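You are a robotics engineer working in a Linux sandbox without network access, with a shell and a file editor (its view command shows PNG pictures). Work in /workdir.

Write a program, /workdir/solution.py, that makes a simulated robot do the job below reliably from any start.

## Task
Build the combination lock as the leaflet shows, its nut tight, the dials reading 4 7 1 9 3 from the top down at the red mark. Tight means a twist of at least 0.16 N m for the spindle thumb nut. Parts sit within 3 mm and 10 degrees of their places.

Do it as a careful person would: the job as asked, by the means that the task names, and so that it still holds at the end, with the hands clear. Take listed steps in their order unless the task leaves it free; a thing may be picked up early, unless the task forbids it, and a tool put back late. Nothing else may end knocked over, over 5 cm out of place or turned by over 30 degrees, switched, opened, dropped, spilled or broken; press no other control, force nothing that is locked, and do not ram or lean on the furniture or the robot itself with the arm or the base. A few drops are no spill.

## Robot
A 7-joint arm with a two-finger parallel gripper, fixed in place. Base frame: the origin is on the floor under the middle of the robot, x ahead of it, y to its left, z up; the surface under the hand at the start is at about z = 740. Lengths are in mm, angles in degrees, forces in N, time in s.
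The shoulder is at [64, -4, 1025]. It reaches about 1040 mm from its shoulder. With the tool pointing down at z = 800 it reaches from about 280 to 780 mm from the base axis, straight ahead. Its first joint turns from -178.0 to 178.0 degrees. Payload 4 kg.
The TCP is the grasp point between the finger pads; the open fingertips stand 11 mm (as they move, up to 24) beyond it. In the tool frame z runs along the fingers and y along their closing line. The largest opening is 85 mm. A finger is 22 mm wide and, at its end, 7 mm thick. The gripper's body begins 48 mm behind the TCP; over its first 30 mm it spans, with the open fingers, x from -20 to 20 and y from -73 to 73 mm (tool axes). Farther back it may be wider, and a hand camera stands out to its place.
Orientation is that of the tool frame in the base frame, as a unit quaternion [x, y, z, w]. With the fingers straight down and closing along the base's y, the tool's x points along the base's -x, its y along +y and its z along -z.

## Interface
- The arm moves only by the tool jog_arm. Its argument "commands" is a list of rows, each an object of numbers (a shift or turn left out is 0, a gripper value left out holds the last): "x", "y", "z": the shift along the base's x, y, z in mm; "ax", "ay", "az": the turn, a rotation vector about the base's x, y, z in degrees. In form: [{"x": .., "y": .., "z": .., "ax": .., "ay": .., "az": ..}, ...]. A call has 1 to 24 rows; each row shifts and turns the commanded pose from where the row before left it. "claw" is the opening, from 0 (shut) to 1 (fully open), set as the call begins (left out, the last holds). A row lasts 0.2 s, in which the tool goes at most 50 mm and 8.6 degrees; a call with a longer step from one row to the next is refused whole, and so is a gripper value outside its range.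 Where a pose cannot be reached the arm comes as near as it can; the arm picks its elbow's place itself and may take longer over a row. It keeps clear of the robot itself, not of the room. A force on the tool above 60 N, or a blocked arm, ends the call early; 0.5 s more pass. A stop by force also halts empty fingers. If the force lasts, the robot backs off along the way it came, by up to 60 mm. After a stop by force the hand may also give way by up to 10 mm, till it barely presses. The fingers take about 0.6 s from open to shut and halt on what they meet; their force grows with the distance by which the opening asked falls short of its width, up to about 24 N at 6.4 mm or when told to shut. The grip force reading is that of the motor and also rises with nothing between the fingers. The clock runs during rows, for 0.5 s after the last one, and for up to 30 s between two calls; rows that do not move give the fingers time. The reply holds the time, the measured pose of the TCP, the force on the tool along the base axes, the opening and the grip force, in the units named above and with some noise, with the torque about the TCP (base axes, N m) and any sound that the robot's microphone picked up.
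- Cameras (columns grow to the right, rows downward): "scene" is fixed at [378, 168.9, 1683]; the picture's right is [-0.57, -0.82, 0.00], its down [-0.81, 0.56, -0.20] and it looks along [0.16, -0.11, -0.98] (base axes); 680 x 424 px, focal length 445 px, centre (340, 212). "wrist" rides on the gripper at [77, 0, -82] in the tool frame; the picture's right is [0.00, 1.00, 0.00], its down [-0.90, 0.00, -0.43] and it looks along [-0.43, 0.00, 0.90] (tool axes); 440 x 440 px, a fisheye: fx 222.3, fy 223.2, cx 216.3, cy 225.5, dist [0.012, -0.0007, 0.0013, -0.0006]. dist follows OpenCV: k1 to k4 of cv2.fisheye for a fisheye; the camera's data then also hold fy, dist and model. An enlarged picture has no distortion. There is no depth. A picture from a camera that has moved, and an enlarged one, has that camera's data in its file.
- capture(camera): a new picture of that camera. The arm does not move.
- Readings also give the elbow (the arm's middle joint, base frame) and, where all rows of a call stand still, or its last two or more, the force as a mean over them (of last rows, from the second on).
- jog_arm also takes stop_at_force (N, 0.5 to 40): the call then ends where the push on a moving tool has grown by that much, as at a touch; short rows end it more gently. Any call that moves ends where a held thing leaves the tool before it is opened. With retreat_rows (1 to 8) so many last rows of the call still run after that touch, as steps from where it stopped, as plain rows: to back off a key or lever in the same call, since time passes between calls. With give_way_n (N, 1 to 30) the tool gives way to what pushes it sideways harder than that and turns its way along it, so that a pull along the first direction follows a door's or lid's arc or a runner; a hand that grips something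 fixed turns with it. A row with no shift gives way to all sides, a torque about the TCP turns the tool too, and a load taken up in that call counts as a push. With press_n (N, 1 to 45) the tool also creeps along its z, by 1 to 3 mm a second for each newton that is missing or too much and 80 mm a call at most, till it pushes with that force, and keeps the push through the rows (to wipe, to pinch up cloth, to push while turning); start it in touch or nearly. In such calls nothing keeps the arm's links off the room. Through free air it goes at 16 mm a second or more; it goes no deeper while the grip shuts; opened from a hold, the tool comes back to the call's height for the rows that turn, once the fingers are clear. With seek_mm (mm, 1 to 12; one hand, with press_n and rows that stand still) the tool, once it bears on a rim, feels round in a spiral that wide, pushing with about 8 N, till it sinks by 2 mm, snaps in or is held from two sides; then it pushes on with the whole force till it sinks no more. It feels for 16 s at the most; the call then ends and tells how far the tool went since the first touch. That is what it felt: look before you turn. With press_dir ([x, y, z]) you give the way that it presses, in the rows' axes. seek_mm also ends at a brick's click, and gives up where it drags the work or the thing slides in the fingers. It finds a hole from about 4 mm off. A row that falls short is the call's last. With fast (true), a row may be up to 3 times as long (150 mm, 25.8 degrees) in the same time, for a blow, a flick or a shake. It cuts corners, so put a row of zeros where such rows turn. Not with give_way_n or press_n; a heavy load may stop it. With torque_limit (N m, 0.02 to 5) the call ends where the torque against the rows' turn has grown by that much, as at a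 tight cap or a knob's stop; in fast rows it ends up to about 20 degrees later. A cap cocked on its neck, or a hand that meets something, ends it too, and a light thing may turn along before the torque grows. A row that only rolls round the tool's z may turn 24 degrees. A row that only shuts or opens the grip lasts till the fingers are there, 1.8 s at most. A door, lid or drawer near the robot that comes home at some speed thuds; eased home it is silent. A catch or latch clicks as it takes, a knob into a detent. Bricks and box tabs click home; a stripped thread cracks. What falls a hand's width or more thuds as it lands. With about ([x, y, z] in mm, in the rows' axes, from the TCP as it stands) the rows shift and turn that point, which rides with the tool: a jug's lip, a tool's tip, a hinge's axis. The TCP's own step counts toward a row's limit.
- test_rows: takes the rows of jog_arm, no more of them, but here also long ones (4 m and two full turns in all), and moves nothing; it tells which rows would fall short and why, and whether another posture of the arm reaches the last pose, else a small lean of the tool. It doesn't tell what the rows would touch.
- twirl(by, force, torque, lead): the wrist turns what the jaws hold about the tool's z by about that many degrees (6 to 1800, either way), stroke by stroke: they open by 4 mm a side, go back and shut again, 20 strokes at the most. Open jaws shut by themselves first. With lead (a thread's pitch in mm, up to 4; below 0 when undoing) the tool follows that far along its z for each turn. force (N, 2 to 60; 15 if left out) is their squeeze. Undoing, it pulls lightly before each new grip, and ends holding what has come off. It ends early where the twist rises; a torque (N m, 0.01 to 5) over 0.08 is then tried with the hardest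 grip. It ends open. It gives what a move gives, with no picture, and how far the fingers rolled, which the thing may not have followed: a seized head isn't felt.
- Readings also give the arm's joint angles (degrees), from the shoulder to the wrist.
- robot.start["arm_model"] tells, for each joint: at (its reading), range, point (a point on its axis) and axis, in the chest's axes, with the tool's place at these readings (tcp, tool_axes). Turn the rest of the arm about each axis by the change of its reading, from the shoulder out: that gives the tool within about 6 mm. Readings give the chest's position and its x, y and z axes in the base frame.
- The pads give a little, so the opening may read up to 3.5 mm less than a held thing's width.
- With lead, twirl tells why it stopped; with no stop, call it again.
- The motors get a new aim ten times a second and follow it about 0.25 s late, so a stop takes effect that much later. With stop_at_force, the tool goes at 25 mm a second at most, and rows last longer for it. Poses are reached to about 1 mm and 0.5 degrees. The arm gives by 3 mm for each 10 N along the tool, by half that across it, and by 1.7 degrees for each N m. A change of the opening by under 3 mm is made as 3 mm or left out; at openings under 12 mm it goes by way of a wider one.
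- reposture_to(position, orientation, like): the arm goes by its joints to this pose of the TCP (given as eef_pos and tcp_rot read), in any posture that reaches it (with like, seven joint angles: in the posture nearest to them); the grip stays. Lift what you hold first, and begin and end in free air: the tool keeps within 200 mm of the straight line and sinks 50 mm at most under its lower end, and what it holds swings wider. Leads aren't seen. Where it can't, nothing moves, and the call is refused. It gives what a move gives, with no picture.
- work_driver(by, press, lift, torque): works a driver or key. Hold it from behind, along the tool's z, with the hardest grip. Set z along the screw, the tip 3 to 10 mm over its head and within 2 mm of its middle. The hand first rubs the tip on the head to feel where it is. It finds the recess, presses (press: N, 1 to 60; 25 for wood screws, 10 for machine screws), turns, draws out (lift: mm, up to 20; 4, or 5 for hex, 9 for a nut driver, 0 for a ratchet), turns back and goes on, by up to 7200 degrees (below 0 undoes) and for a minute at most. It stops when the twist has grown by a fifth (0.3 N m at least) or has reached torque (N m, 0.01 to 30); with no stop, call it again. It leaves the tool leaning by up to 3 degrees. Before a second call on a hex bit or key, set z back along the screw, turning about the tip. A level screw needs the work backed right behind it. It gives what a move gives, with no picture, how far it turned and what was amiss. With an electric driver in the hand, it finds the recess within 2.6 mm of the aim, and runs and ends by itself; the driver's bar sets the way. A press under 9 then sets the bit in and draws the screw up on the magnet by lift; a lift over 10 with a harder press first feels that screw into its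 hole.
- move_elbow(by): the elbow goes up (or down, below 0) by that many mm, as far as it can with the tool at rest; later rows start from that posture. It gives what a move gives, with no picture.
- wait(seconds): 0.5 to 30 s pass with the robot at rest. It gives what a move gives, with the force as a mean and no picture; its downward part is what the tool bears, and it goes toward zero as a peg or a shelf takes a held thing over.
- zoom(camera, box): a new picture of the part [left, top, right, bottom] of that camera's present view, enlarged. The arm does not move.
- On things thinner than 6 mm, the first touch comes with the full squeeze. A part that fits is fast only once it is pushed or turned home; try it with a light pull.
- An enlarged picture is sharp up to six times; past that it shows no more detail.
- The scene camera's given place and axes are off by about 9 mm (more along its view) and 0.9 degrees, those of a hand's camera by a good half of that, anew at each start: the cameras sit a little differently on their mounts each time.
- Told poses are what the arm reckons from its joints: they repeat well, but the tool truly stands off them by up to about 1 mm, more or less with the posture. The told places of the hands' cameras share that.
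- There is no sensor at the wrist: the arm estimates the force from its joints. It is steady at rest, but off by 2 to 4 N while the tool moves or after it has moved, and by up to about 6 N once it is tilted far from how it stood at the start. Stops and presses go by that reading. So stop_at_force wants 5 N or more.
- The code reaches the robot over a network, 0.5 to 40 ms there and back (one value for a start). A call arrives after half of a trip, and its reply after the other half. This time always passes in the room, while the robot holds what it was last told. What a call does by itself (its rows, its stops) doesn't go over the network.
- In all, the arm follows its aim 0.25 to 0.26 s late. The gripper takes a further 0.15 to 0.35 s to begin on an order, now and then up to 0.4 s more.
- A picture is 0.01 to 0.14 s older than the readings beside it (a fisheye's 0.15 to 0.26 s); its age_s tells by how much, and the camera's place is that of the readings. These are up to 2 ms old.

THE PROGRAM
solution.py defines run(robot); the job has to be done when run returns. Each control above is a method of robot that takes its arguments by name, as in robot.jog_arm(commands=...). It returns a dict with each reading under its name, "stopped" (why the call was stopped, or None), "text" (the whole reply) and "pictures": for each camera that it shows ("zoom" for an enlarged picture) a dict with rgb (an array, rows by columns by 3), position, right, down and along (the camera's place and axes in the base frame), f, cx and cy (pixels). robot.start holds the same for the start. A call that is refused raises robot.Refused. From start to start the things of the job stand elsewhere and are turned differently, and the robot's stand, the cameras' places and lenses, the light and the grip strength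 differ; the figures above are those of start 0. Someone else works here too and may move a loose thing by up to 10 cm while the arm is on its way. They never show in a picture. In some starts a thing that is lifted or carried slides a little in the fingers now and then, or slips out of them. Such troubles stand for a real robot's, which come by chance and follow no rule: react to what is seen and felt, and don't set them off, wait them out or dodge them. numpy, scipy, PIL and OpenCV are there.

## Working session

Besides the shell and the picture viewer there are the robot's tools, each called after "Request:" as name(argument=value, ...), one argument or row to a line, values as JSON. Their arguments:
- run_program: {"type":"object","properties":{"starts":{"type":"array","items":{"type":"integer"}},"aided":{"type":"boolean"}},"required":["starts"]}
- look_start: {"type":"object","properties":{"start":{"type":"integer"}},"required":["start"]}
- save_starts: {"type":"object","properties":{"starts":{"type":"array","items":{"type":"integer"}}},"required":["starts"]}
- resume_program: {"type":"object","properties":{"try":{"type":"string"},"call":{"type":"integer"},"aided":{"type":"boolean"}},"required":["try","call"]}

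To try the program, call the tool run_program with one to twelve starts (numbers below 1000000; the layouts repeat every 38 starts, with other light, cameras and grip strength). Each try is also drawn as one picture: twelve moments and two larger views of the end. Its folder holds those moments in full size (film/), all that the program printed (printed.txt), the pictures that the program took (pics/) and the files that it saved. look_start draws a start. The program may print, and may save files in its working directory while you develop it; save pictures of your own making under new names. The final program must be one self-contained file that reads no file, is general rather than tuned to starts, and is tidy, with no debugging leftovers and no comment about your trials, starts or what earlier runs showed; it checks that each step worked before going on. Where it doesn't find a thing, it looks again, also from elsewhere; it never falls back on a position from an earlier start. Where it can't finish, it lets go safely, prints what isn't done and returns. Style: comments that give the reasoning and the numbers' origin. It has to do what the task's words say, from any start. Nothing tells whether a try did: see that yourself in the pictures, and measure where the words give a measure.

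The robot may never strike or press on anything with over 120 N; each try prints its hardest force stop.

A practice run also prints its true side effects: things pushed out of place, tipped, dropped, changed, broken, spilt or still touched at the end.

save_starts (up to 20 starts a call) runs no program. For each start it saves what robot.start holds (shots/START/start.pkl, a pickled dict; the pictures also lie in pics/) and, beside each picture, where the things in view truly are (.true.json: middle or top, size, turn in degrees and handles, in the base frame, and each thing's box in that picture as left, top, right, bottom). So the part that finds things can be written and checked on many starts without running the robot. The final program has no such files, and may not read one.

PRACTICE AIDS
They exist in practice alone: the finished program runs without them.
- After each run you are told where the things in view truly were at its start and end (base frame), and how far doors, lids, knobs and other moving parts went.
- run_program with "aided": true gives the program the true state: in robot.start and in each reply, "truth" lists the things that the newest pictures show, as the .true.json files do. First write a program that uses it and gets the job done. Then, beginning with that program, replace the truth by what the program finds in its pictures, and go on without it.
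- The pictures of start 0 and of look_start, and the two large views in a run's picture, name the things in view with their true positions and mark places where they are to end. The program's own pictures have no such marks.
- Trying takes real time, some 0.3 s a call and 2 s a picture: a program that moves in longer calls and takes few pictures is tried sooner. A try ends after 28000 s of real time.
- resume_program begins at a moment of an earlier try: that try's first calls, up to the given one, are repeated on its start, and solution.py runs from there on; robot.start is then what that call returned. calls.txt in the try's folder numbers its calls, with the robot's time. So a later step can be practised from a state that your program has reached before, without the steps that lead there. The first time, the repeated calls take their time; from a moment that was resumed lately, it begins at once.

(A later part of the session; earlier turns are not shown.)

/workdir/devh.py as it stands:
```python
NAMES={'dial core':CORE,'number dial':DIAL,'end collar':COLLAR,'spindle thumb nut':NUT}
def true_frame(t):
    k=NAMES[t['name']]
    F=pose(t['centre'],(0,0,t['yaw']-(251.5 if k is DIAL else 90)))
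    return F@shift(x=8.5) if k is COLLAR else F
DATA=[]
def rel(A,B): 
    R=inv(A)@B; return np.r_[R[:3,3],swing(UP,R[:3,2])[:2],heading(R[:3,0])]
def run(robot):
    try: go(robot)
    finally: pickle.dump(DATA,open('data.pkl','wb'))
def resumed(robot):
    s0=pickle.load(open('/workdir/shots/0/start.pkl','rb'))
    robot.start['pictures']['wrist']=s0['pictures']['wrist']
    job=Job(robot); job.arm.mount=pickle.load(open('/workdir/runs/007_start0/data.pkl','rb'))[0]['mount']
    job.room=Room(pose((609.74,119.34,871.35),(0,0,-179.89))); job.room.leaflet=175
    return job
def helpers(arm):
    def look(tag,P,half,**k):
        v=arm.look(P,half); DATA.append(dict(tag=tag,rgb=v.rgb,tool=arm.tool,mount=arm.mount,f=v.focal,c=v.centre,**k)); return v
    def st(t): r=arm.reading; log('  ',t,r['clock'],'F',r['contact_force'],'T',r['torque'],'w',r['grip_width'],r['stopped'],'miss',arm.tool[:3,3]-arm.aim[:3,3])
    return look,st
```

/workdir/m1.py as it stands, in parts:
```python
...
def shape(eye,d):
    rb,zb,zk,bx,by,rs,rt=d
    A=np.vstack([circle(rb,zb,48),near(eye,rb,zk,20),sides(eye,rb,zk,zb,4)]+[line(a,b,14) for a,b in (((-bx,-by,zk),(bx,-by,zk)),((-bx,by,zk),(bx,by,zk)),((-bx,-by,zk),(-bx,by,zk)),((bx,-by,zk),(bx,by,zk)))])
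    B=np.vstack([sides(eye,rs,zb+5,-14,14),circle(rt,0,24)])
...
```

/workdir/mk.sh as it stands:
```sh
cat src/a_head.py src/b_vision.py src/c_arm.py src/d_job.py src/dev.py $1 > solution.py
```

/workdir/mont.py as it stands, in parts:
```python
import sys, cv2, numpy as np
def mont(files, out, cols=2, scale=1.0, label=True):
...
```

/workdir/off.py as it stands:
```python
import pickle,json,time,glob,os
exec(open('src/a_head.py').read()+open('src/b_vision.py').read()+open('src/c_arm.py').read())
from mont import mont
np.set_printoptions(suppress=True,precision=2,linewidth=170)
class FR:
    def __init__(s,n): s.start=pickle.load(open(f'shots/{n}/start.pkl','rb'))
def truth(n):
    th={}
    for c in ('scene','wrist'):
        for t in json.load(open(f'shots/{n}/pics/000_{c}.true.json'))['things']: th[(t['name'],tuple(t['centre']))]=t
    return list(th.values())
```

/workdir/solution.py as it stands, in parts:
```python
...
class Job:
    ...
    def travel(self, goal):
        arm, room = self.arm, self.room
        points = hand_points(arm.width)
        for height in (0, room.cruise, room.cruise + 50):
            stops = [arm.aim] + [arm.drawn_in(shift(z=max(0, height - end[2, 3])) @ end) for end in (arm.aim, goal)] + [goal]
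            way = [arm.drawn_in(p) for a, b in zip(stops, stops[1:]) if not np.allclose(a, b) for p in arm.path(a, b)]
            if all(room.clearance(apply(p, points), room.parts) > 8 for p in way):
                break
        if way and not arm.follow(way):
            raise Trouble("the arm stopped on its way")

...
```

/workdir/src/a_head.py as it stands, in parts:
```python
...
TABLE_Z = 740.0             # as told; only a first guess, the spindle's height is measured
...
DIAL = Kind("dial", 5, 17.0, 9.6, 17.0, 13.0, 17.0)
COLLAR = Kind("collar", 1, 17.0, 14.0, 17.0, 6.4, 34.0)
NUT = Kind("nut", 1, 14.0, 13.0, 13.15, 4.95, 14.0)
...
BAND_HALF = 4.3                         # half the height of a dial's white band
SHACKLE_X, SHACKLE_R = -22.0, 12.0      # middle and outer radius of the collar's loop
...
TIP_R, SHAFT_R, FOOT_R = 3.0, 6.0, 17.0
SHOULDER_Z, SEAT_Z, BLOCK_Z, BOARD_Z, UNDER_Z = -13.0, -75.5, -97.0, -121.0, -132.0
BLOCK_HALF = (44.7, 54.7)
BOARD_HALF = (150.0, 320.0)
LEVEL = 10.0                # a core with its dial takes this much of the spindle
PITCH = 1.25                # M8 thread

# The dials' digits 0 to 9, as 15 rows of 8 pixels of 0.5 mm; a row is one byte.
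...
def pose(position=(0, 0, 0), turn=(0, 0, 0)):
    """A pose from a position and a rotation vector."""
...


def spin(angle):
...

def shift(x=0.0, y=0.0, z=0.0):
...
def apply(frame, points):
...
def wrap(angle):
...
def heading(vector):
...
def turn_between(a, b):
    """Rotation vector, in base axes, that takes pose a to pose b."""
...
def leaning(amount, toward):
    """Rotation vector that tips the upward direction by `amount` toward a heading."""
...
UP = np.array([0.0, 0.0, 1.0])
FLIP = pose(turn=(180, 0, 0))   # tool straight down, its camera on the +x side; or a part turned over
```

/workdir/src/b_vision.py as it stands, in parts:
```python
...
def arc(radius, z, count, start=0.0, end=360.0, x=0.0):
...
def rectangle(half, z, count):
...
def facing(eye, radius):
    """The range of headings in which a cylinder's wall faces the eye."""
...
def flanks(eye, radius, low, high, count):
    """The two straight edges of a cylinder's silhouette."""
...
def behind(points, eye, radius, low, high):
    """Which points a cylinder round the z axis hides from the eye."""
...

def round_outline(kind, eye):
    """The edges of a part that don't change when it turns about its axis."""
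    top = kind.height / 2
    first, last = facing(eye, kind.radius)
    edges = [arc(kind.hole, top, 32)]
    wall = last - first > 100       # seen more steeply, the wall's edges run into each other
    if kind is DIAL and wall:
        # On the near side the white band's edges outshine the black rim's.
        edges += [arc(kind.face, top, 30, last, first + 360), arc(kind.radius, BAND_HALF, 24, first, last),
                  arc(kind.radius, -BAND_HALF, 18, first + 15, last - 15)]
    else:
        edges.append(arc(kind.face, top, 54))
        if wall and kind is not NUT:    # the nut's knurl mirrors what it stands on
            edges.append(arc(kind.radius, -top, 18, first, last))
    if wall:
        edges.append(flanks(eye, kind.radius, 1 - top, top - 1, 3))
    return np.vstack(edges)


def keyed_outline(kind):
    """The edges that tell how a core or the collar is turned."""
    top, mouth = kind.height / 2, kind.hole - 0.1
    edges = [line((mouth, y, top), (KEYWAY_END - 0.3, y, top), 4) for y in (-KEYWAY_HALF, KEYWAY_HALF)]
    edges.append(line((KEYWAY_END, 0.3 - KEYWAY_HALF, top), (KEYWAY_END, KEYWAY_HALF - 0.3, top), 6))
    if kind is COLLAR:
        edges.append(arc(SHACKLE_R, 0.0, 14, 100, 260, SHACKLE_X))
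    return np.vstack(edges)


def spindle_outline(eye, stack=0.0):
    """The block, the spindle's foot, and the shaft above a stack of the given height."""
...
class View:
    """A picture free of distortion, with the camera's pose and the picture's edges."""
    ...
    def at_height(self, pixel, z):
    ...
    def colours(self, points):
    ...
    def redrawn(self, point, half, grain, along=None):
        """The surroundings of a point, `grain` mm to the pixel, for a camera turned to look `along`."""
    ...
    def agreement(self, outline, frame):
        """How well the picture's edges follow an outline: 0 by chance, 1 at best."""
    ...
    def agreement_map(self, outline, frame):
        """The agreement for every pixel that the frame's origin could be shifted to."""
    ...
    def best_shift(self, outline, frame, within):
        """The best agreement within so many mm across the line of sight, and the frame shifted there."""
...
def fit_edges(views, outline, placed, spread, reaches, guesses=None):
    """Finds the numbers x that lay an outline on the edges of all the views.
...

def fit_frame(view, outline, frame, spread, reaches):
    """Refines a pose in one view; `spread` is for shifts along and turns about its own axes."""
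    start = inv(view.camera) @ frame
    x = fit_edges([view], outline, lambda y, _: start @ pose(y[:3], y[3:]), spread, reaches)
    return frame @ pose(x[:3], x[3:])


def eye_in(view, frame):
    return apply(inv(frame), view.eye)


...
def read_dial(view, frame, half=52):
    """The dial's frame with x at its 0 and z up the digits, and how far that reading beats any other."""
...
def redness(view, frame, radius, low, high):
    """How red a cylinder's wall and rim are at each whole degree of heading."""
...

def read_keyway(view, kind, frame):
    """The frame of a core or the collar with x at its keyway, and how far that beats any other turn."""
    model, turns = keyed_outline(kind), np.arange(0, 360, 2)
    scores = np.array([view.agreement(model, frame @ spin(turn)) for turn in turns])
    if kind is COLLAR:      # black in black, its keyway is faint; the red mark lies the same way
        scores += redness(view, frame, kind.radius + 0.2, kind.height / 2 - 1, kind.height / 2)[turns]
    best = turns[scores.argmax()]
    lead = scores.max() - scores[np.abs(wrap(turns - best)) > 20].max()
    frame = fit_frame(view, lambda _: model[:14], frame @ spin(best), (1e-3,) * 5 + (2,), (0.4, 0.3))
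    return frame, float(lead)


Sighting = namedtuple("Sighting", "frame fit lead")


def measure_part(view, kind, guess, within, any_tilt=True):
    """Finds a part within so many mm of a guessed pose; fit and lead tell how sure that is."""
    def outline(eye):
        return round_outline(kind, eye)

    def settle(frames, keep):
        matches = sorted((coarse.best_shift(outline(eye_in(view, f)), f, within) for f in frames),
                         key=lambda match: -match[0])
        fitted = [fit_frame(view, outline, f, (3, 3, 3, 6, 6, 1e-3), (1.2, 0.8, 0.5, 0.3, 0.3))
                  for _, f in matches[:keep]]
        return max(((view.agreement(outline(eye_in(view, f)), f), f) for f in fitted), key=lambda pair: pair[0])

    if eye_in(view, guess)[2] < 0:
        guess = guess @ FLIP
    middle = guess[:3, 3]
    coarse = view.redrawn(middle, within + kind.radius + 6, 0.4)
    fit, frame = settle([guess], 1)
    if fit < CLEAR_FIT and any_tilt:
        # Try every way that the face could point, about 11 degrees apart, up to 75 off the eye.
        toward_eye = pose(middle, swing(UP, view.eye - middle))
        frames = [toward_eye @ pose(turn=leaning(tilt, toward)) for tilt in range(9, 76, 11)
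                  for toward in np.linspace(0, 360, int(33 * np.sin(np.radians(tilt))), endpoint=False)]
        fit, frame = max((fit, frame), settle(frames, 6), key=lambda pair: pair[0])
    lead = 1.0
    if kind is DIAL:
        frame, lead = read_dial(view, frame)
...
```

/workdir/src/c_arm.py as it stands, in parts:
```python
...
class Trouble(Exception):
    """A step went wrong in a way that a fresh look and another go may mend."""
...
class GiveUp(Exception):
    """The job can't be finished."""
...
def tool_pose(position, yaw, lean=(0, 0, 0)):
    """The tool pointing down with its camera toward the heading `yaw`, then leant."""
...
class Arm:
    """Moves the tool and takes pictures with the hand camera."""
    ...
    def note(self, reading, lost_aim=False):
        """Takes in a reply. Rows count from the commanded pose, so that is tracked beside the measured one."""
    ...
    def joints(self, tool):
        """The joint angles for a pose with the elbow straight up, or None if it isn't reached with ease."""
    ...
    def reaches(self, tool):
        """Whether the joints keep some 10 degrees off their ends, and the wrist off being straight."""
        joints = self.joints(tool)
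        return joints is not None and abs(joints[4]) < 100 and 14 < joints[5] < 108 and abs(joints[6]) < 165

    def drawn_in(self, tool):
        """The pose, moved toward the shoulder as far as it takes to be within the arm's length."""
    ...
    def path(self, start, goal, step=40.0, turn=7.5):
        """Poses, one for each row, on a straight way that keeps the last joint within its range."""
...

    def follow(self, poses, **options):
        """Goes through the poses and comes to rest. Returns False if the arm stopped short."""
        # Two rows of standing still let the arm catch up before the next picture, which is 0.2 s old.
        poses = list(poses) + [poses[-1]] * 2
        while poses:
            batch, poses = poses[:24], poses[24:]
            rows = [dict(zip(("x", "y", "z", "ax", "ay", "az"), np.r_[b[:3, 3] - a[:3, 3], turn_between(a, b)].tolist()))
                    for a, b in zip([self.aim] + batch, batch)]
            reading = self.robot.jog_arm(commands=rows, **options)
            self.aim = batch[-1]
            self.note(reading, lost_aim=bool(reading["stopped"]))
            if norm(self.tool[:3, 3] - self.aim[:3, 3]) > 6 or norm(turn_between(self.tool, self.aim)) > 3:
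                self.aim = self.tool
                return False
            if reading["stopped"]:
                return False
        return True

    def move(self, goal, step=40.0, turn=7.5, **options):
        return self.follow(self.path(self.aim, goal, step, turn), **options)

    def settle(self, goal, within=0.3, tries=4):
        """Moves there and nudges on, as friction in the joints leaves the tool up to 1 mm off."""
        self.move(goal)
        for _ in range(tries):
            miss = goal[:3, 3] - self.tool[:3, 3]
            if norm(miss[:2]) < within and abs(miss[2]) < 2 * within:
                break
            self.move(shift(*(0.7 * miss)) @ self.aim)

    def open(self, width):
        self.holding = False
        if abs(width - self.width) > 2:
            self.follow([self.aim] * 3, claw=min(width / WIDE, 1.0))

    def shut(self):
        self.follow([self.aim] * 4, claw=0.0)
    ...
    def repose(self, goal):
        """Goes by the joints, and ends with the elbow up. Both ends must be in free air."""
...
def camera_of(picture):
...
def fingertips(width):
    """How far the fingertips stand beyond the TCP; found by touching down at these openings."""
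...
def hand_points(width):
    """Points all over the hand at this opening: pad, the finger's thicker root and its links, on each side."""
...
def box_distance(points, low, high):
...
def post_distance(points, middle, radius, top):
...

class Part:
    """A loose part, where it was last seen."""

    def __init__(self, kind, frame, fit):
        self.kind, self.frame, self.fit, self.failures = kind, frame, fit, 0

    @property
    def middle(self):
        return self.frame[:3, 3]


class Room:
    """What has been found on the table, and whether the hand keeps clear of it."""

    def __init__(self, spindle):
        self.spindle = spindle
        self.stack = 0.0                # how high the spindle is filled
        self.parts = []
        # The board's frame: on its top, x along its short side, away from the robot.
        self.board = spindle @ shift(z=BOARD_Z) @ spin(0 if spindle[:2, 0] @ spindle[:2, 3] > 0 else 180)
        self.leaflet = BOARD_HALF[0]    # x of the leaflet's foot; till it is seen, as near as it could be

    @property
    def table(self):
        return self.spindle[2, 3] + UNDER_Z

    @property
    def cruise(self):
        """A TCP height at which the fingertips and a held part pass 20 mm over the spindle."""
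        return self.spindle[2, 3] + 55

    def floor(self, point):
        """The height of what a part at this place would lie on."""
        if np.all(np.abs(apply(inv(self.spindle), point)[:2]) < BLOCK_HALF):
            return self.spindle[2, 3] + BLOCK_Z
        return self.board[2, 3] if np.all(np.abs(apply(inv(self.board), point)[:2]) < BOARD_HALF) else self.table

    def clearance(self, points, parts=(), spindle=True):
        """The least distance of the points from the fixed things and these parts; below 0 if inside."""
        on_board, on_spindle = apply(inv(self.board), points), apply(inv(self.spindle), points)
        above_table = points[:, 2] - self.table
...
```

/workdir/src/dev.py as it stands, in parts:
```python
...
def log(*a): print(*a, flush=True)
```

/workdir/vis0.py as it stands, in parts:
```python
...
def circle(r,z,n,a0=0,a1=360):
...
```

```bash
cd /workdir && python3 - <<'E'
import re
s=open('src/a_head.py').read()
s=s.replace("-13.0, -75.5, -97.0","-13.0, -75.0, -97.0")
s=s.replace("PITCH = 1.25                # M8 thread","PITCH = 1.25                # M8 thread\nTHREAD_START_Z, THREAD_END_Z = -2.2, -10.0      # the nut's underside as it first bears, and when it is down")
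open('src/a_head.py','w').write(s)

s=open('src/b_vision.py').read()
a=s.index('def round_outline'); b=s.index('def keyed_outline')
s=s[:a]+'''def round_outline(kind, eye):
    """The edges of a part that don't change when it turns about its axis."""
    if eye[2] < 0:
        return round_outline(kind, eye * (1, 1, -1)) * (1, 1, -1, 1, 1, -1)
    top = kind.height / 2
    first, last = facing(eye, kind.radius)
    wall = last - first > 100       # seen more steeply, the wall's edges run into each other
    face = eye[2] > 0.2 * norm(eye)     # seen more flatly, the face's edges do
    edges = [arc(kind.hole, top, 32)] if face else []
    if kind is DIAL and wall:
        # On the near side the white band's edges outshine the black rim's.
        edges += [arc(kind.face, top, 30, last, first + 360), arc(kind.radius, BAND_HALF, 24, first, last),
                  arc(kind.radius, -BAND_HALF, 18, first + 15, last - 15)]
    else:
        edges.append(arc(kind.face, top, 54))
        if wall and (kind is not NUT or not face):      # the nut's knurl mirrors what it stands on
            edges.append(arc(kind.radius, -top, 18, first, last))
    if wall:
        edges.append(flanks(eye, kind.radius, 1 - top, top - 1, 3 if face else 12))
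    return np.vstack(edges)


'''+s[b:]
a=s.index('def fit_frame'); b=s.index('def eye_in')
s=s[:a]+'''def fit_frame(views, outline, frame, spread, reaches, guesses=None):
    """Refines a pose; `spread` is for shifts along and turns about its own axes."""
    starts = [inv(view.camera) @ frame for view in views]
    x = fit_edges(views, outline, lambda y, i: starts[i] @ pose(y[:3], y[3:]), spread, reaches, guesses)
    return frame @ pose(x[:3], x[3:])


'''+s[b:]
a=s.index('def read_keyway')
s=s[:a]+'''def read_keyway(view, kind, frame):
    """The frame of a core or the collar with x at its keyway, and how far that beats any other turn."""
    if eye_in(view, frame)[2] < 0:
        frame = frame @ FLIP
    model, turns = keyed_outline(kind), np.arange(0, 360, 2)
    scores = np.array([view.agreement(model, frame @ spin(turn)) for turn in turns])
    if kind is COLLAR:      # black in black, its keyway is faint; the red mark lies the same way
        scores += redness(view, frame, kind.radius + 0.2, kind.height / 2 - 1, kind.height / 2)[turns]
    best = turns[scores.argmax()]
    lead = scores.max() - scores[np.abs(wrap(turns - best)) > 20].max()
    frame = fit_frame([view], lambda _: model[:14], frame @ spin(best), (1e-3,) * 5 + (2,), (0.4, 0.3))
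    return frame, float(lead)


Sighting = namedtuple("Sighting", "frame fit lead")     # fit: of the outline; lead: of the turn read


def all_tilts(middle, step):
    """Frames whose axes point every way, about `step` degrees apart."""
    return [pose(middle, leaning(tilt, toward)) for tilt in np.arange(0, 91, step)
            for toward in np.linspace(0, 360, max(1, int(360 / step * np.sin(np.radians(tilt)))), endpoint=False)]


def measure_part(views, kind, guesses, within, spread=(3, 3, 3, 6, 6)):
    """Finds a part within so many mm of one of the guessed poses."""
    def outline(eye):
        return round_outline(kind, eye)

    middles = np.array([guess[:3, 3] for guess in guesses])
    half = within + kind.radius + 8 + np.ptp(middles, axis=0).max() / 2
    coarse = [view.redrawn(middles.mean(axis=0), half, 0.4) for view in views]
    matches = [[view.best_shift(outline(eye_in(view, guess)), guess, within) for view in coarse] for guess in guesses]
    matches.sort(key=lambda match: -sum(score for score, _ in match))
    fit, frame = -1.0, None
    for match in matches[:5]:
        shifted = [inv(view.camera) @ found for view, (_, found) in zip(views, match)]
        fitted = fit_frame(views, outline, match[0][1], (*spread, 1e-3), (1.2, 0.8, 0.5, 0.3, 0.3), shifted)
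        score = np.mean([view.agreement(outline(eye_in(view, fitted)), fitted) for view in views])
        if score > fit:
            fit, frame = score, fitted
    lead = 1.0
    if kind is not NUT:
        frame, lead = max((read_dial(view, frame) if kind is DIAL else read_keyway(view, kind, frame)
                           for view in views), key=lambda reading: reading[1])
    # All parts but the dials are the same both ways up.
    return Sighting(frame @ FLIP if kind is not DIAL and frame[2, 2] < 0 else frame, float(fit), lead)


# ---------------------------------------------------------------------------------- finding things

def green(rgb):
    """The board's green is 1.5 times its red; a colour cast takes greys to 1.15 at the most."""
    red, middle, blue = np.moveaxis(rgb.astype(np.float32), -1, 0)
    return (middle > 1.2 * red + 2) & (middle > 1.05 * blue)


def find_green(view):
    """The middle of the largest green patch, or None if there is none of 100 square cm."""
    mask = cv2.morphologyEx(green(view.rgb).astype(np.uint8), cv2.MORPH_OPEN, np.ones((3, 3), np.uint8))
    count, _, stats, middles = cv2.connectedComponentsWithStats(mask)
    if count < 2:
        return None
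    largest = 1 + stats[1:, cv2.CC_STAT_AREA].argmax()
    point = view.at_height(middles[largest], TABLE_Z)
    area = stats[largest, cv2.CC_STAT_AREA] * (norm(point - view.eye) / view.focal) ** 2
    return point if area > 10000 and point[2] < view.eye[2] else None


def find_block(view):
    """The best match for the block's top amid green, and the spindle's frame there (or half a turn off)."""
    z = TABLE_Z + BLOCK_Z - UNDER_Z
    middle = view.at_height(view.centre, z)
    plan = view.redrawn(middle, 260, 1.5, -UP)
    ring = cv2.circle(np.zeros((141, 141), np.float32), (70, 70), 62, 1, 12)    # 85 to 100 mm: just round the block
    amid_green = cv2.filter2D(green(plan.rgb).astype(np.float32), -1, ring / ring.sum(), borderType=cv2.BORDER_CONSTANT)
    turns = range(0, 180, 2)
    scores = np.array([plan.agreement_map(rectangle(BLOCK_HALF, 0, 24), pose(middle, (0, 0, turn))) for turn in turns])
    scores *= np.minimum(amid_green / 0.6, 1)
    turn, row, column = np.unravel_index(scores.argmax(), scores.shape)
    top = plan.at_height((column + 0.5, row + 0.5), z)
    return float(scores.max()), pose(top - BLOCK_Z * UP, (0, 0, turns[turn]))


def spot_parts(view, kinds, floors, tilted):
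    """(score, kind, frame) for whatever looks like a part in a picture from above, the best first."""
    plan = view.redrawn(view.at_height(view.centre, floors[0]), 170, 0.7, -UP)
    found = []
    for kind, floor in product(kinds, floors):
        middle = plan.at_height(np.array(plan.rgb.shape[:2]) / 2, floor + kind.height)
        if tilted:
            frames = all_tilts(middle, 15)[7:]
            maps = np.array([plan.agreement_map(round_outline(kind, eye_in(plan, f)), f) for f in frames])
        else:       # seen from straight above, the face's two rings look the same all over the picture
            frames = [pose(middle)]
            maps = plan.agreement_map(np.vstack([arc(kind.face, 0, 60), arc(kind.hole, 0, 50)]), frames[0])[None]
        scores = maps.max(axis=0)
        for row, column in np.argwhere((scores > 0.3) & (scores == cv2.dilate(scores, np.ones((21, 21), np.uint8)))):
            frame = frames[maps[:, row, column].argmax()].copy()
            frame[:3, 3] = plan.at_height((column + 0.5, row + 0.5), middle[2]) - (not tilted) * kind.height / 2 * UP
            found.append((float(scores[row, column]), kind, frame))
    return sorted(found, key=lambda spot: -spot[0])
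'''
open('src/b_vision.py','w').write(s)

s=open('src/c_arm.py').read()
s=s.replace("abs(joints[4]) < 100","abs(joints[4]) < 135")
a=s.index('    def follow'); b=s.index('    def open')
s=s[:a]+'''    def follow(self, poses, **options):
        """Goes through the poses and comes to rest. Returns False if the arm stopped short."""
        for first in range(0, len(poses), 22):
            # Two rows of standing still let the arm catch up before the next picture, which is 0.2 s old.
            batch = poses[first:first + 22]
            batch += [batch[-1]] * 2
            rows = [dict(zip(("x", "y", "z", "ax", "ay", "az"), np.r_[b[:3, 3] - a[:3, 3], turn_between(a, b)].tolist()))
                    for a, b in zip([self.aim] + batch, batch)]
            reading = self.robot.jog_arm(commands=rows, **options)
            self.aim = batch[-1]
            self.note(reading, lost_aim=bool(reading["stopped"]))
            if norm(self.tool[:3, 3] - self.aim[:3, 3]) > 6 or norm(turn_between(self.tool, self.aim)) > 3:
                self.aim = self.tool
                return False
            if reading["stopped"]:
                return False
        return True

    def move(self, goal, step=40.0, turn=7.5, **options):
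        return self.follow(self.path(self.aim, goal, step, turn), **options)

    def settle(self, goal, within=0.6):
        """Moves there, and again if the tool is left off by more than friction in the joints explains."""
        for _ in range(3):
            if not self.move(goal):
                raise Trouble("the arm stopped short")
            miss = self.tool[:3, 3] - goal[:3, 3]
            if norm(miss[:2]) < within and abs(miss[2]) < 2 * within:
                return
            self.aim = shift(*(0.7 * miss)) @ self.aim

    def seek(self):
        """Feels round for the way down, with the lightest push that the force reading can hold."""
        self.note(self.robot.jog_arm(commands=[{}] * 3, press_n=7, seek_mm=2.5, press_dir=[0, 0, -1]), lost_aim=True)

'''+s[b:]
a=s.index('class Part:')
s=s[:a]+'''class Part:
    """A loose part, where it was last seen."""

    def __init__(self, kind, frame):
        self.kind, self.frame, self.failures = kind, frame, 0

    @property
    def middle(self):
        return self.frame[:3, 3]


def half_height(kind, frame):
    """How far a part in this pose reaches above and below its middle."""
    upright = min(abs(frame[2, 2]), 1.0)
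    return upright * kind.height / 2 + np.sqrt(1 - upright ** 2) * kind.radius


class Room:
    """What has been found on the table, and whether the hand keeps clear of it."""

    def __init__(self, spindle):
        self.spindle = spindle
        self.stack = 0.0                # how high the spindle is filled
        self.parts = []
        self.leaflet = BOARD_HALF[0]    # x of its foot in the board's frame; till it is seen, as near as it could be

    @property
    def board(self):
        """The board's frame: on its top, x along its short side, away from the robot."""
        return self.spindle @ shift(z=BOARD_Z) @ spin(0 if self.spindle[:2, 0] @ self.spindle[:2, 3] > 0 else 180)

    @property
    def floors(self):
        """The heights that a part may lie on: table, board and block."""
        return self.spindle[2, 3] + np.array([UNDER_Z, BOARD_Z, BLOCK_Z])

    @property
    def cruise(self):
        """A TCP height at which the fingertips and a held part pass 20 mm over the spindle."""
        return self.spindle[2, 3] + 55

    def off_axis(self, point):
        return norm(point[:2] - self.spindle[:2, 3])

    def hidden(self, point, eye):
        """Whether the spindle, with all that may be on it, stands between the eye and a part there."""
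        point, eye = apply(inv(self.spindle), [point, eye])
        return bool(behind(point[None], eye, FOOT_R + 12, UNDER_Z, SEAT_Z + self.stack)[0]
                    or behind(point[None], eye, SHAFT_R + 10, UNDER_Z, 0)[0])

    def clearance(self, points, ignore=None, spindle=True):
        """The least distance of the points from all things, but for one part; below 0 if inside."""
        on_board, on_spindle = apply(inv(self.board), points), apply(inv(self.spindle), points)
        above_table = points[:, 2] - self.floors[0]
        # The leaflet leans back by about 33 degrees; 27 is taken, to be safe.
        gaps = [above_table, (self.leaflet - on_board[:, 0]) * 0.89 + above_table * 0.45,
                box_distance(on_board, (-BOARD_HALF[0], -BOARD_HALF[1], -50), (*BOARD_HALF, 0)),
                box_distance(on_spindle, (-BLOCK_HALF[0] - 1, -BLOCK_HALF[1] - 1, UNDER_Z), (*np.add(BLOCK_HALF, 1), BLOCK_Z)),
                box_distance(on_spindle, (-12, 0, UNDER_Z), (12, BLOCK_HALF[1] + 19, BLOCK_Z))]     # the block's knob
        if spindle:     # kept off more widely, as the hand's points are up to 12 mm apart
            loop = np.array([SHACKLE_X, 0])
            gaps += [post_distance(on_spindle, np.zeros(2), 14, 4),
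                     post_distance(on_spindle, np.zeros(2), FOOT_R + 5, SEAT_Z + self.stack + 3),
                     post_distance(on_spindle, loop, SHACKLE_R + 5, SEAT_Z + (self.stack if self.stack > 5 * LEVEL else 0))]
        gaps += [post_distance(points, part.middle, part.kind.span + 1, part.middle[2] + half_height(part.kind, part.frame) + 1)
                 for part in self.parts if part is not ignore]
        return min(gap.min() for gap in gaps)
'''
open('src/c_arm.py','w').write(s)
E
cat > src/d_job.py <<'E'


# ---------------------------------------------------------------------------------- looking round

TILE = 200.0    # between pictures from above; each shows about 290 mm


class Scout:
    """Carries the hand about, clear of all things, and finds the spindle and the parts."""

    def __init__(self, arm):
        self.arm, self.room = arm, None

    def travel(self, goal):
        """Goes straight there if that is clear, else over the top of the spindle."""
        arm, room = self.arm, self.room
        points = hand_points(arm.width)
        if arm.holding:     # the collar's loop reaches farthest
            points = np.vstack([points, arc(COLLAR.span, fingertips(arm.width) + 5, 16)[:, :3]])
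        margin = min(12, *(room.clearance(apply(end, points)) - 1 for end in (arm.aim, goal)))
        for height in (0, room.floors[1] + 100, room.cruise, room.cruise + 50):
            stops = [arm.aim] + [arm.drawn_in(shift(z=max(0, height - end[2, 3])) @ end) for end in (arm.aim, goal)] + [goal]
            way = [arm.drawn_in(p) for a, b in zip(stops, stops[1:]) if not np.allclose(a, b) for p in arm.path(a, b)]
            halfway = [shift(*(b[:3, 3] - a[:3, 3]) / 2) @ a for a, b in zip([arm.aim] + way, way)]
            if all(room.clearance(apply(p, points)) > margin for p in way + halfway):
                break
        if not arm.follow(way):
            raise Trouble("the arm stopped on its way")

    def overhead(self, point, z):
        """A pose at this height with the camera over the point, on the side away from the robot."""
        return self.arm.drawn_in(tool_pose((*point[:2], z), heading(point - self.arm.shoulder)) @ shift(x=-self.arm.mount[0, 3]))

    def go_home(self, toward):
        """Takes up the plain posture, near the robot and high over all things."""
        home = spin(toward) @ tool_pose((460, 0, HIGH), 0)
        if not self.arm.repose(home) and not self.arm.move(home):
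            raise Trouble("the arm doesn't get to its resting place")

    def find_spindle(self, scene):
        """Looks over the green board that the scene camera shows, and failing that all over the table."""
        seen = find_green(View(scene["rgb"], camera_of(scene), scene["f"], (scene["cx"], scene["cy"])))
        places = [] if seen is None else [seen]
        places += [apply(spin(toward), (600, 0, TABLE_Z)) for toward in (0, 30, -30, 60, -60)]
        self.go_home(heading(places[0]))
        for place in places:
            for _ in range(3):
                self.arm.move(self.overhead(place, HIGH))
                view = self.arm.look(place, 230)
                score, guess = find_block(view)
                if score > 0.35 and self.calibrate(guess):
                    return
                self.arm.move(shift(z=HIGH - self.arm.aim[2, 3]) @ self.arm.aim)
                place = find_green(view)
                if place is None:
                    break
        raise GiveUp("the spindle wasn't found")

    def calibrate(self, guess):
        """Finds the spindle's pose and the camera's true place on the hand from views all round."""
        arm, tools, views = self.arm, [], []
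        self.room = Room(guess)
        outward = heading(guess[:3, 3] - arm.shoulder)
        # Turning the hand tells the camera's place across it, and leaning tells its place along it.
        for yaw, lean, toward in ((0, 0, 0), (-90, 0, 0), (-90, 18, 180), (90, 20, -90), (90, 20, 110), (145, 0, 0), (145, 22, 180)):
            tool = arm.drawn_in(tool_pose(guess[:3, 3] - 40 * UP, outward + yaw, leaning(lean, outward + toward)) @ shift(z=-95))
            if arm.reaches(tool) and self.room.clearance(apply(tool, hand_points(arm.width))) > 12:
                self.travel(tool)
                tools.append(arm.tool)
                views.append(arm.look(guess[:3, 3] - 45 * UP, 55))
        if len(views) < 4:
            return False
        matches = [inv(view.camera) @ view.redrawn(guess[:3, 3] - 60 * UP, 75, 0.5).best_shift(
            spindle_outline(eye_in(view, guess)), guess, 14)[1] for view in views]

        def placed(x, i):
            return inv(tools[i] @ arm.mount @ pose(x[:3], x[3:6])) @ guess @ pose(x[6:9], (0, 0, x[9]))

        # The camera is told to within 5 mm and 0.6 degrees.
        x = fit_edges(views, spindle_outline, placed, (5, 5, 5, 0.6, 0.6, 0.6, 10, 10, 5, 3),
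                      (2, 2, 1.5, 1, 0.7, 0.5, 0.4, 0.4), matches)
        mount, spindle = arm.mount @ pose(x[:3], x[3:6]), guess @ pose(x[6:9], (0, 0, x[9]))
        for view, tool in zip(views, tools):
            view.camera = tool @ mount
        if np.median([view.agreement(spindle_outline(eye_in(view, spindle)), spindle) for view in views]) < 0.45:
            return False
        red = sum(redness(view, spindle, FOOT_R, SEAT_Z - 3, SEAT_Z) for view in views)
        arm.mount, self.room.spindle = mount, spindle @ spin(0 if red[0] > red[180] else 180)
        return True

    def find_leaflet(self):
        """Measures how much bare wood lies between the board and the leaflet's foot."""
        room = self.room
        edge = apply(room.board, (BOARD_HALF[0], 0, 0))
        self.travel(self.overhead(apply(room.board, (BOARD_HALF[0] - 70, 0, 0)), room.cruise))
        x, y = np.meshgrid(BOARD_HALF[0] + np.arange(4.0, 80.0), np.arange(-60.0, 61.0, 4))
        points = apply(room.board, np.dstack([x, y, np.full(x.shape, UNDER_Z - BOARD_Z)]))
        red, _, blue = np.moveaxis(self.arm.look(edge, 100).colours(points), 2, 0)
        wood = np.mean(red > 1.7 * blue, axis=0) > 0.5      # wood has three times as much red as blue, paper 1.1 times
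        room.leaflet = BOARD_HALF[0] + 2 + np.cumprod(wood).sum()

    def tiles(self, focus, offset):
        """Places to look at from above that cover the table in front of the leaflet, nearest the focus first."""
        room = self.room
        start = apply(inv(room.board), focus) + offset
        grid = [(min(start[0] + TILE * i, room.leaflet - 70), start[1] + TILE * j, 0) for i in range(-3, 4)
                for j in range(-3, 4) if start[0] + TILE * i < room.leaflet + 80]
        places = [p for p in apply(room.board, grid) if 300 < norm((p - self.arm.shoulder)[:2]) < 900 and p[0] > 250]
        return sorted(places, key=lambda place: norm(place - focus))

    def look_down(self, place, kinds, tilted):
        """What looks like a part round this place, each thing once."""
        room = self.room
        self.travel(self.overhead(place, room.cruise))
        view = self.arm.look(place, 145)
        spots = []
        for score, kind, frame in spot_parts(view, kinds, room.floors[1:2] if tilted else room.floors, tilted):
            middle = frame[:3, 3]
            on_block = np.all(np.abs(apply(inv(room.spindle), middle)[:2]) < BLOCK_HALF)
            if (apply(inv(room.board), middle)[0] < room.leaflet and not room.hidden(middle, view.eye)
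                    and (on_block or middle[2] < room.floors[2])
                    and all(norm(middle[:2] - other[:2, 3]) > 19 for _, _, other in spots)):
                spots.append((score, kind, frame))
        return view, spots


HIGH = TABLE_Z + 330.0      # the leaflet, the tallest thing, is 265 mm high
E
cat devh.py - > e11.py <<'E'
def go(robot):
    arm=Arm(robot); sc=Scout(arm); TR={}
    z0=robot.zoom
    def zoom(**k):
        r=z0(**k); p=r['pictures']['zoom']
        DATA.append(dict(rgb=p['rgb'],tool=arm.tool,mount=arm.mount,f=p['f'],c=(p['cx'],p['cy']),tag=TAG[0]))
        for t in r.get('truth',[]): TR[(t['name'],tuple(t['centre']))]=t
        return r
    robot.zoom=zoom; TAG=['find']
    try:
        sc.find_spindle(robot.start['pictures']['scene']); room=sc.room
        log('spindle',room.spindle[:3,3],heading(room.spindle[:3,0]),len(DATA))
        TAG[0]='leaflet'; sc.find_leaflet(); log('leaflet',room.leaflet)
        TAG[0]='tile'
        for p in sc.tiles(room.board[:3,3],np.array([100,100,0]))[:12]: sc.look_down(p,[],False)
    finally:
        DATA.append(dict(tag='end',truth=list(TR.values()),spindle=sc.room and sc.room.spindle,leaflet=sc.room and sc.room.leaflet))
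E
sh mk.sh e11.py; cat > t5.py <<'E'
exec(open('off.py').read())
for n in range(20):
    p=FR(n).start['pictures']['scene']
    print(n,find_green(View(p['rgb'],camera_of(p),p['f'],(p['cx'],p['cy']))))
E
python3 t5.py
```

```text
0 [600.6  152.32 740.  ]
1 [647.47 170.22 740.  ]
2 [689.99 261.86 740.  ]
3 [612.67 232.29 740.  ]
4 [661.27 257.98 740.  ]
5 [598.85 156.28 740.  ]
6 [602.95 207.29 740.  ]
7 [694.12 174.03 740.  ]
8 [616.96 206.38 740.  ]
9 [610.45 232.77 740.  ]
10 [625.02 361.95 740.  ]
11 [660.75 271.69 740.  ]
12 [610.14 157.6  740.  ]
13 [639.33 108.52 740.  ]
14 [622.41 222.56 740.  ]
15 [645.9  275.88 740.  ]
16 [609.07 411.01 740.  ]
17 [611.32 271.02 740.  ]
18 [591.45 277.83 740.  ]
19 [602.46  86.24 740.  ]
```

Request:
run_program(
  starts=[1,5,6,15],
  aided=true,
)

```text
start 1: the program ran to its end; ended at 74 s after 45 calls; force stops 0; side effects: none; picture: runs/014_start1/film.png
truly, at the start (base frame, mm): dial core middle [590.0, 300.0, 756.0], turned -70.0 degrees; number dial middle [542.0, 44.0, 756.0], turned 105.0 degrees; dial core middle [590.0, 370.0, 756.0], turned -125.0 degrees; number dial middle [537.0, -15.0, 756.0], turned 119.0 degrees; dial core middle [739.0, 199.0, 756.0], turned 6.0 degrees; number dial middle [680.0, 60.0, 756.0], turned -72.0 degrees; dial core middle [774.0, 263.0, 756.0], turned -117.0 degrees; number dial middle [676.0, -27.0, 756.0], turned 22.0 degrees; dial core middle [797.0, 366.0, 756.0], turned -24.0 degrees; number dial middle [777.0, -6.0, 756.0], turned 64.0 degrees; end collar middle [487.0, 235.0, 749.0], turned 115.0 degrees; spindle thumb nut middle [428.0, 120.0, 746.0], turned 30.0 degrees
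truly, at the end (base frame, mm): dial core middle [590.0, 300.0, 756.0], turned -70.0 degrees; number dial middle [542.0, 44.0, 756.0], turned 105.0 degrees; dial core middle [590.0, 370.0, 756.0], turned -125.0 degrees; number dial middle [537.0, -15.0, 756.0], turned 119.0 degrees; dial core middle [739.0, 199.0, 756.0], turned 6.0 degrees; number dial middle [680.0, 60.0, 756.0], turned -72.0 degrees; dial core middle [774.0, 263.0, 756.0], turned -117.0 degrees; number dial middle [676.0, -27.0, 756.0], turned 22.0 degrees; dial core middle [797.0, 366.0, 756.0], turned -24.0 degrees; number dial middle [777.0, -6.0, 756.0], turned 64.0 degrees; end collar middle [487.0, 235.0, 749.0], turned 115.0 degrees; spindle thumb nut middle [428.0, 120.0, 746.0], turned 30.0 degrees; lock spindle middle [660.0, 162.0, 811.0], turned -90.0 degrees
spindle [659.7  169.92 872.76] -179.83020179926436 8
leaflet 181.0

start 5: the program ran to its end; ended at 78 s after 45 calls; force stops 0; side effects: none; picture: runs/014_start5/film.png
truly, at the start (base frame, mm): dial core middle [540.0, 300.0, 756.0], turned -70.0 degrees; number dial middle [529.0, 116.0, 756.0], turned 99.0 degrees; dial core middle [540.0, 370.0, 756.0], turned -125.0 degrees; number dial middle [523.0, -14.0, 756.0], turned -72.0 degrees; dial core middle [702.0, 94.0, 756.0], turned 104.0 degrees; number dial middle [654.0, 64.0, 756.0], turned -81.0 degrees; dial core middle [713.0, 204.0, 756.0], turned 25.0 degrees; number dial middle [600.0, -43.0, 756.0], turned 127.0 degrees; dial core middle [665.0, 384.0, 756.0], turned 68.0 degrees; number dial middle [750.0, 28.0, 756.0], turned 78.0 degrees; end collar middle [515.0, 187.0, 758.0], turned -4.0 degrees; spindle thumb nut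 middle [461.0, 240.0, 757.0], turned -62.0 degrees
truly, at the end (base frame, mm): dial core middle [540.0, 300.0, 756.0], turned -70.0 degrees; number dial middle [529.0, 116.0, 756.0], turned 99.0 degrees; dial core middle [540.0, 370.0, 756.0], turned -125.0 degrees; number dial middle [523.0, -14.0, 756.0], turned -72.0 degrees; dial core middle [702.0, 94.0, 756.0], turned 104.0 degrees; number dial middle [654.0, 64.0, 756.0], turned -81.0 degrees; dial core middle [713.0, 204.0, 756.0], turned 25.0 degrees; number dial middle [600.0, -43.0, 756.0], turned 127.0 degrees; dial core middle [665.0, 384.0, 756.0], turned 68.0 degrees; number dial middle [750.0, 28.0, 756.0], turned 78.0 degrees; end collar middle [515.0, 187.0, 758.0], turned -4.0 degrees; spindle thumb nut middle [461.0, 240.0, 757.0], turned -62.0 degrees
spindle [610.62 170.73 872.05] 179.74138440720645 8
leaflet 179.0

start 6: the program ran to its end; ended at 79 s after 45 calls; force stops 0; side effects: none; picture: runs/014_start6/film.png
truly, at the start (base frame, mm): dial core middle [540.0, 250.0, 756.0], turned -70.0 degrees; number dial middle [540.0, -10.0, 756.0], turned -90.0 degrees; dial core middle [540.0, 320.0, 756.0], turned -125.0 degrees; number dial middle [474.0, -92.0, 756.0], turned 133.0 degrees; dial core middle [778.0, 194.0, 745.0], turned -121.0 degrees; number dial middle [649.0, 14.0, 756.0], turned -169.0 degrees; dial core middle [718.0, 298.0, 756.0], turned 4.0 degrees; number dial middle [610.0, -80.0, 756.0], turned -50.0 degrees; dial core middle [704.0, 93.0, 756.0], turned -32.0 degrees; number dial middle [667.0, -80.0, 756.0], turned 8.0 degrees; end collar middle [521.0, 95.0, 758.0], turned -1.0 degrees; spindle thumb nut middle [464.0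, 94.0, 757.0], turned 7.0 degrees; lock spindle middle [610.0, 112.0, 811.0], turned -90.0 degrees; combination lock board middle [610.0, 120.0, 745.0], turned -90.0 degrees; combination lock leaflet middle [888.0, 95.0, 873.0], turned -89.0 degrees
truly, at the end (base frame, mm): dial core middle [540.0, 250.0, 756.0], turned -70.0 degrees; number dial middle [540.0, -10.0, 756.0], turned -90.0 degrees; dial core middle [540.0, 320.0, 756.0], turned -125.0 degrees; number dial middle [474.0, -92.0, 756.0], turned 133.0 degrees; dial core middle [778.0, 194.0, 745.0], turned -121.0 degrees; number dial middle [649.0, 14.0, 756.0], turned -169.0 degrees; dial core middle [718.0, 298.0, 756.0], turned 4.0 degrees; number dial middle [610.0, -80.0, 756.0], turned -50.0 degrees; dial core middle [704.0, 93.0, 756.0], turned -32.0 degrees; number dial middle [667.0, -80.0, 756.0], turned 8.0 degrees; end collar middle [521.0, 95.0, 758.0], turned -1.0 degrees; spindle thumb nut middle [464.0, 94.0, 757.0], turned 7.0 degrees
spindle [609.39 120.5  871.45] -179.90181373699082 8
leaflet 181.0

start 15: the program ran to its end; ended at 73 s after 45 calls; force stops 0; side effects: none; picture: runs/014_start15/film.png
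truly, at the start (base frame, mm): dial core middle [590.0, 370.0, 756.0], turned -13.0 degrees; number dial middle [507.0, 110.0, 755.0], turned 62.0 degrees; dial core middle [590.0, 470.0, 756.0], turned -125.0 degrees; number dial middle [573.0, 70.0, 756.0], turned -65.0 degrees; dial core middle [637.0, 366.0, 756.0], turned 0.0 degrees; number dial middle [651.0, 159.0, 756.0], turned -11.0 degrees; dial core middle [659.0, 450.0, 756.0], turned -65.0 degrees; number dial middle [704.0, 94.0, 756.0], turned -75.0 degrees; dial core middle [772.0, 436.0, 756.0], turned 84.0 degrees; number dial middle [754.0, 196.0, 756.0], turned -143.0 degrees; end collar middle [480.0, 320.0, 747.0], turned 2.0 degrees; spindle thumb nut middle [568.0, 238.0, 757.0], turned -133.0 degrees
truly, at the end (base frame, mm): dial core middle [590.0, 370.0, 756.0], turned -13.0 degrees; number dial middle [507.0, 110.0, 755.0], turned 62.0 degrees; dial core middle [590.0, 470.0, 756.0], turned -125.0 degrees; number dial middle [573.0, 70.0, 756.0], turned -65.0 degrees; dial core middle [637.0, 366.0, 756.0], turned 0.0 degrees; number dial middle [651.0, 159.0, 756.0], turned -11.0 degrees; dial core middle [659.0, 450.0, 756.0], turned -65.0 degrees; number dial middle [704.0, 94.0, 756.0], turned -75.0 degrees; dial core middle [772.0, 436.0, 756.0], turned 84.0 degrees; number dial middle [754.0, 196.0, 756.0], turned -143.0 degrees; end collar middle [480.0, 320.0, 747.0], turned 2.0 degrees; spindle thumb nut middle [568.0, 238.0, 757.0], turned -133.0 degrees
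spindle [658.91 269.62 870.79] 179.48135213433514 8
leaflet 167.0
```

```bash
cd /workdir && python3 - <<'E'
import pickle
from mont import mont
D=pickle.load(open('runs/014_start15/data.pkl','rb'))
ims=[d['rgb'][:,:,::-1] for d in D if 'rgb' in d]
mont(ims,'/tmp/a.png',6,0.6)
E
```

```text
(no output)
```

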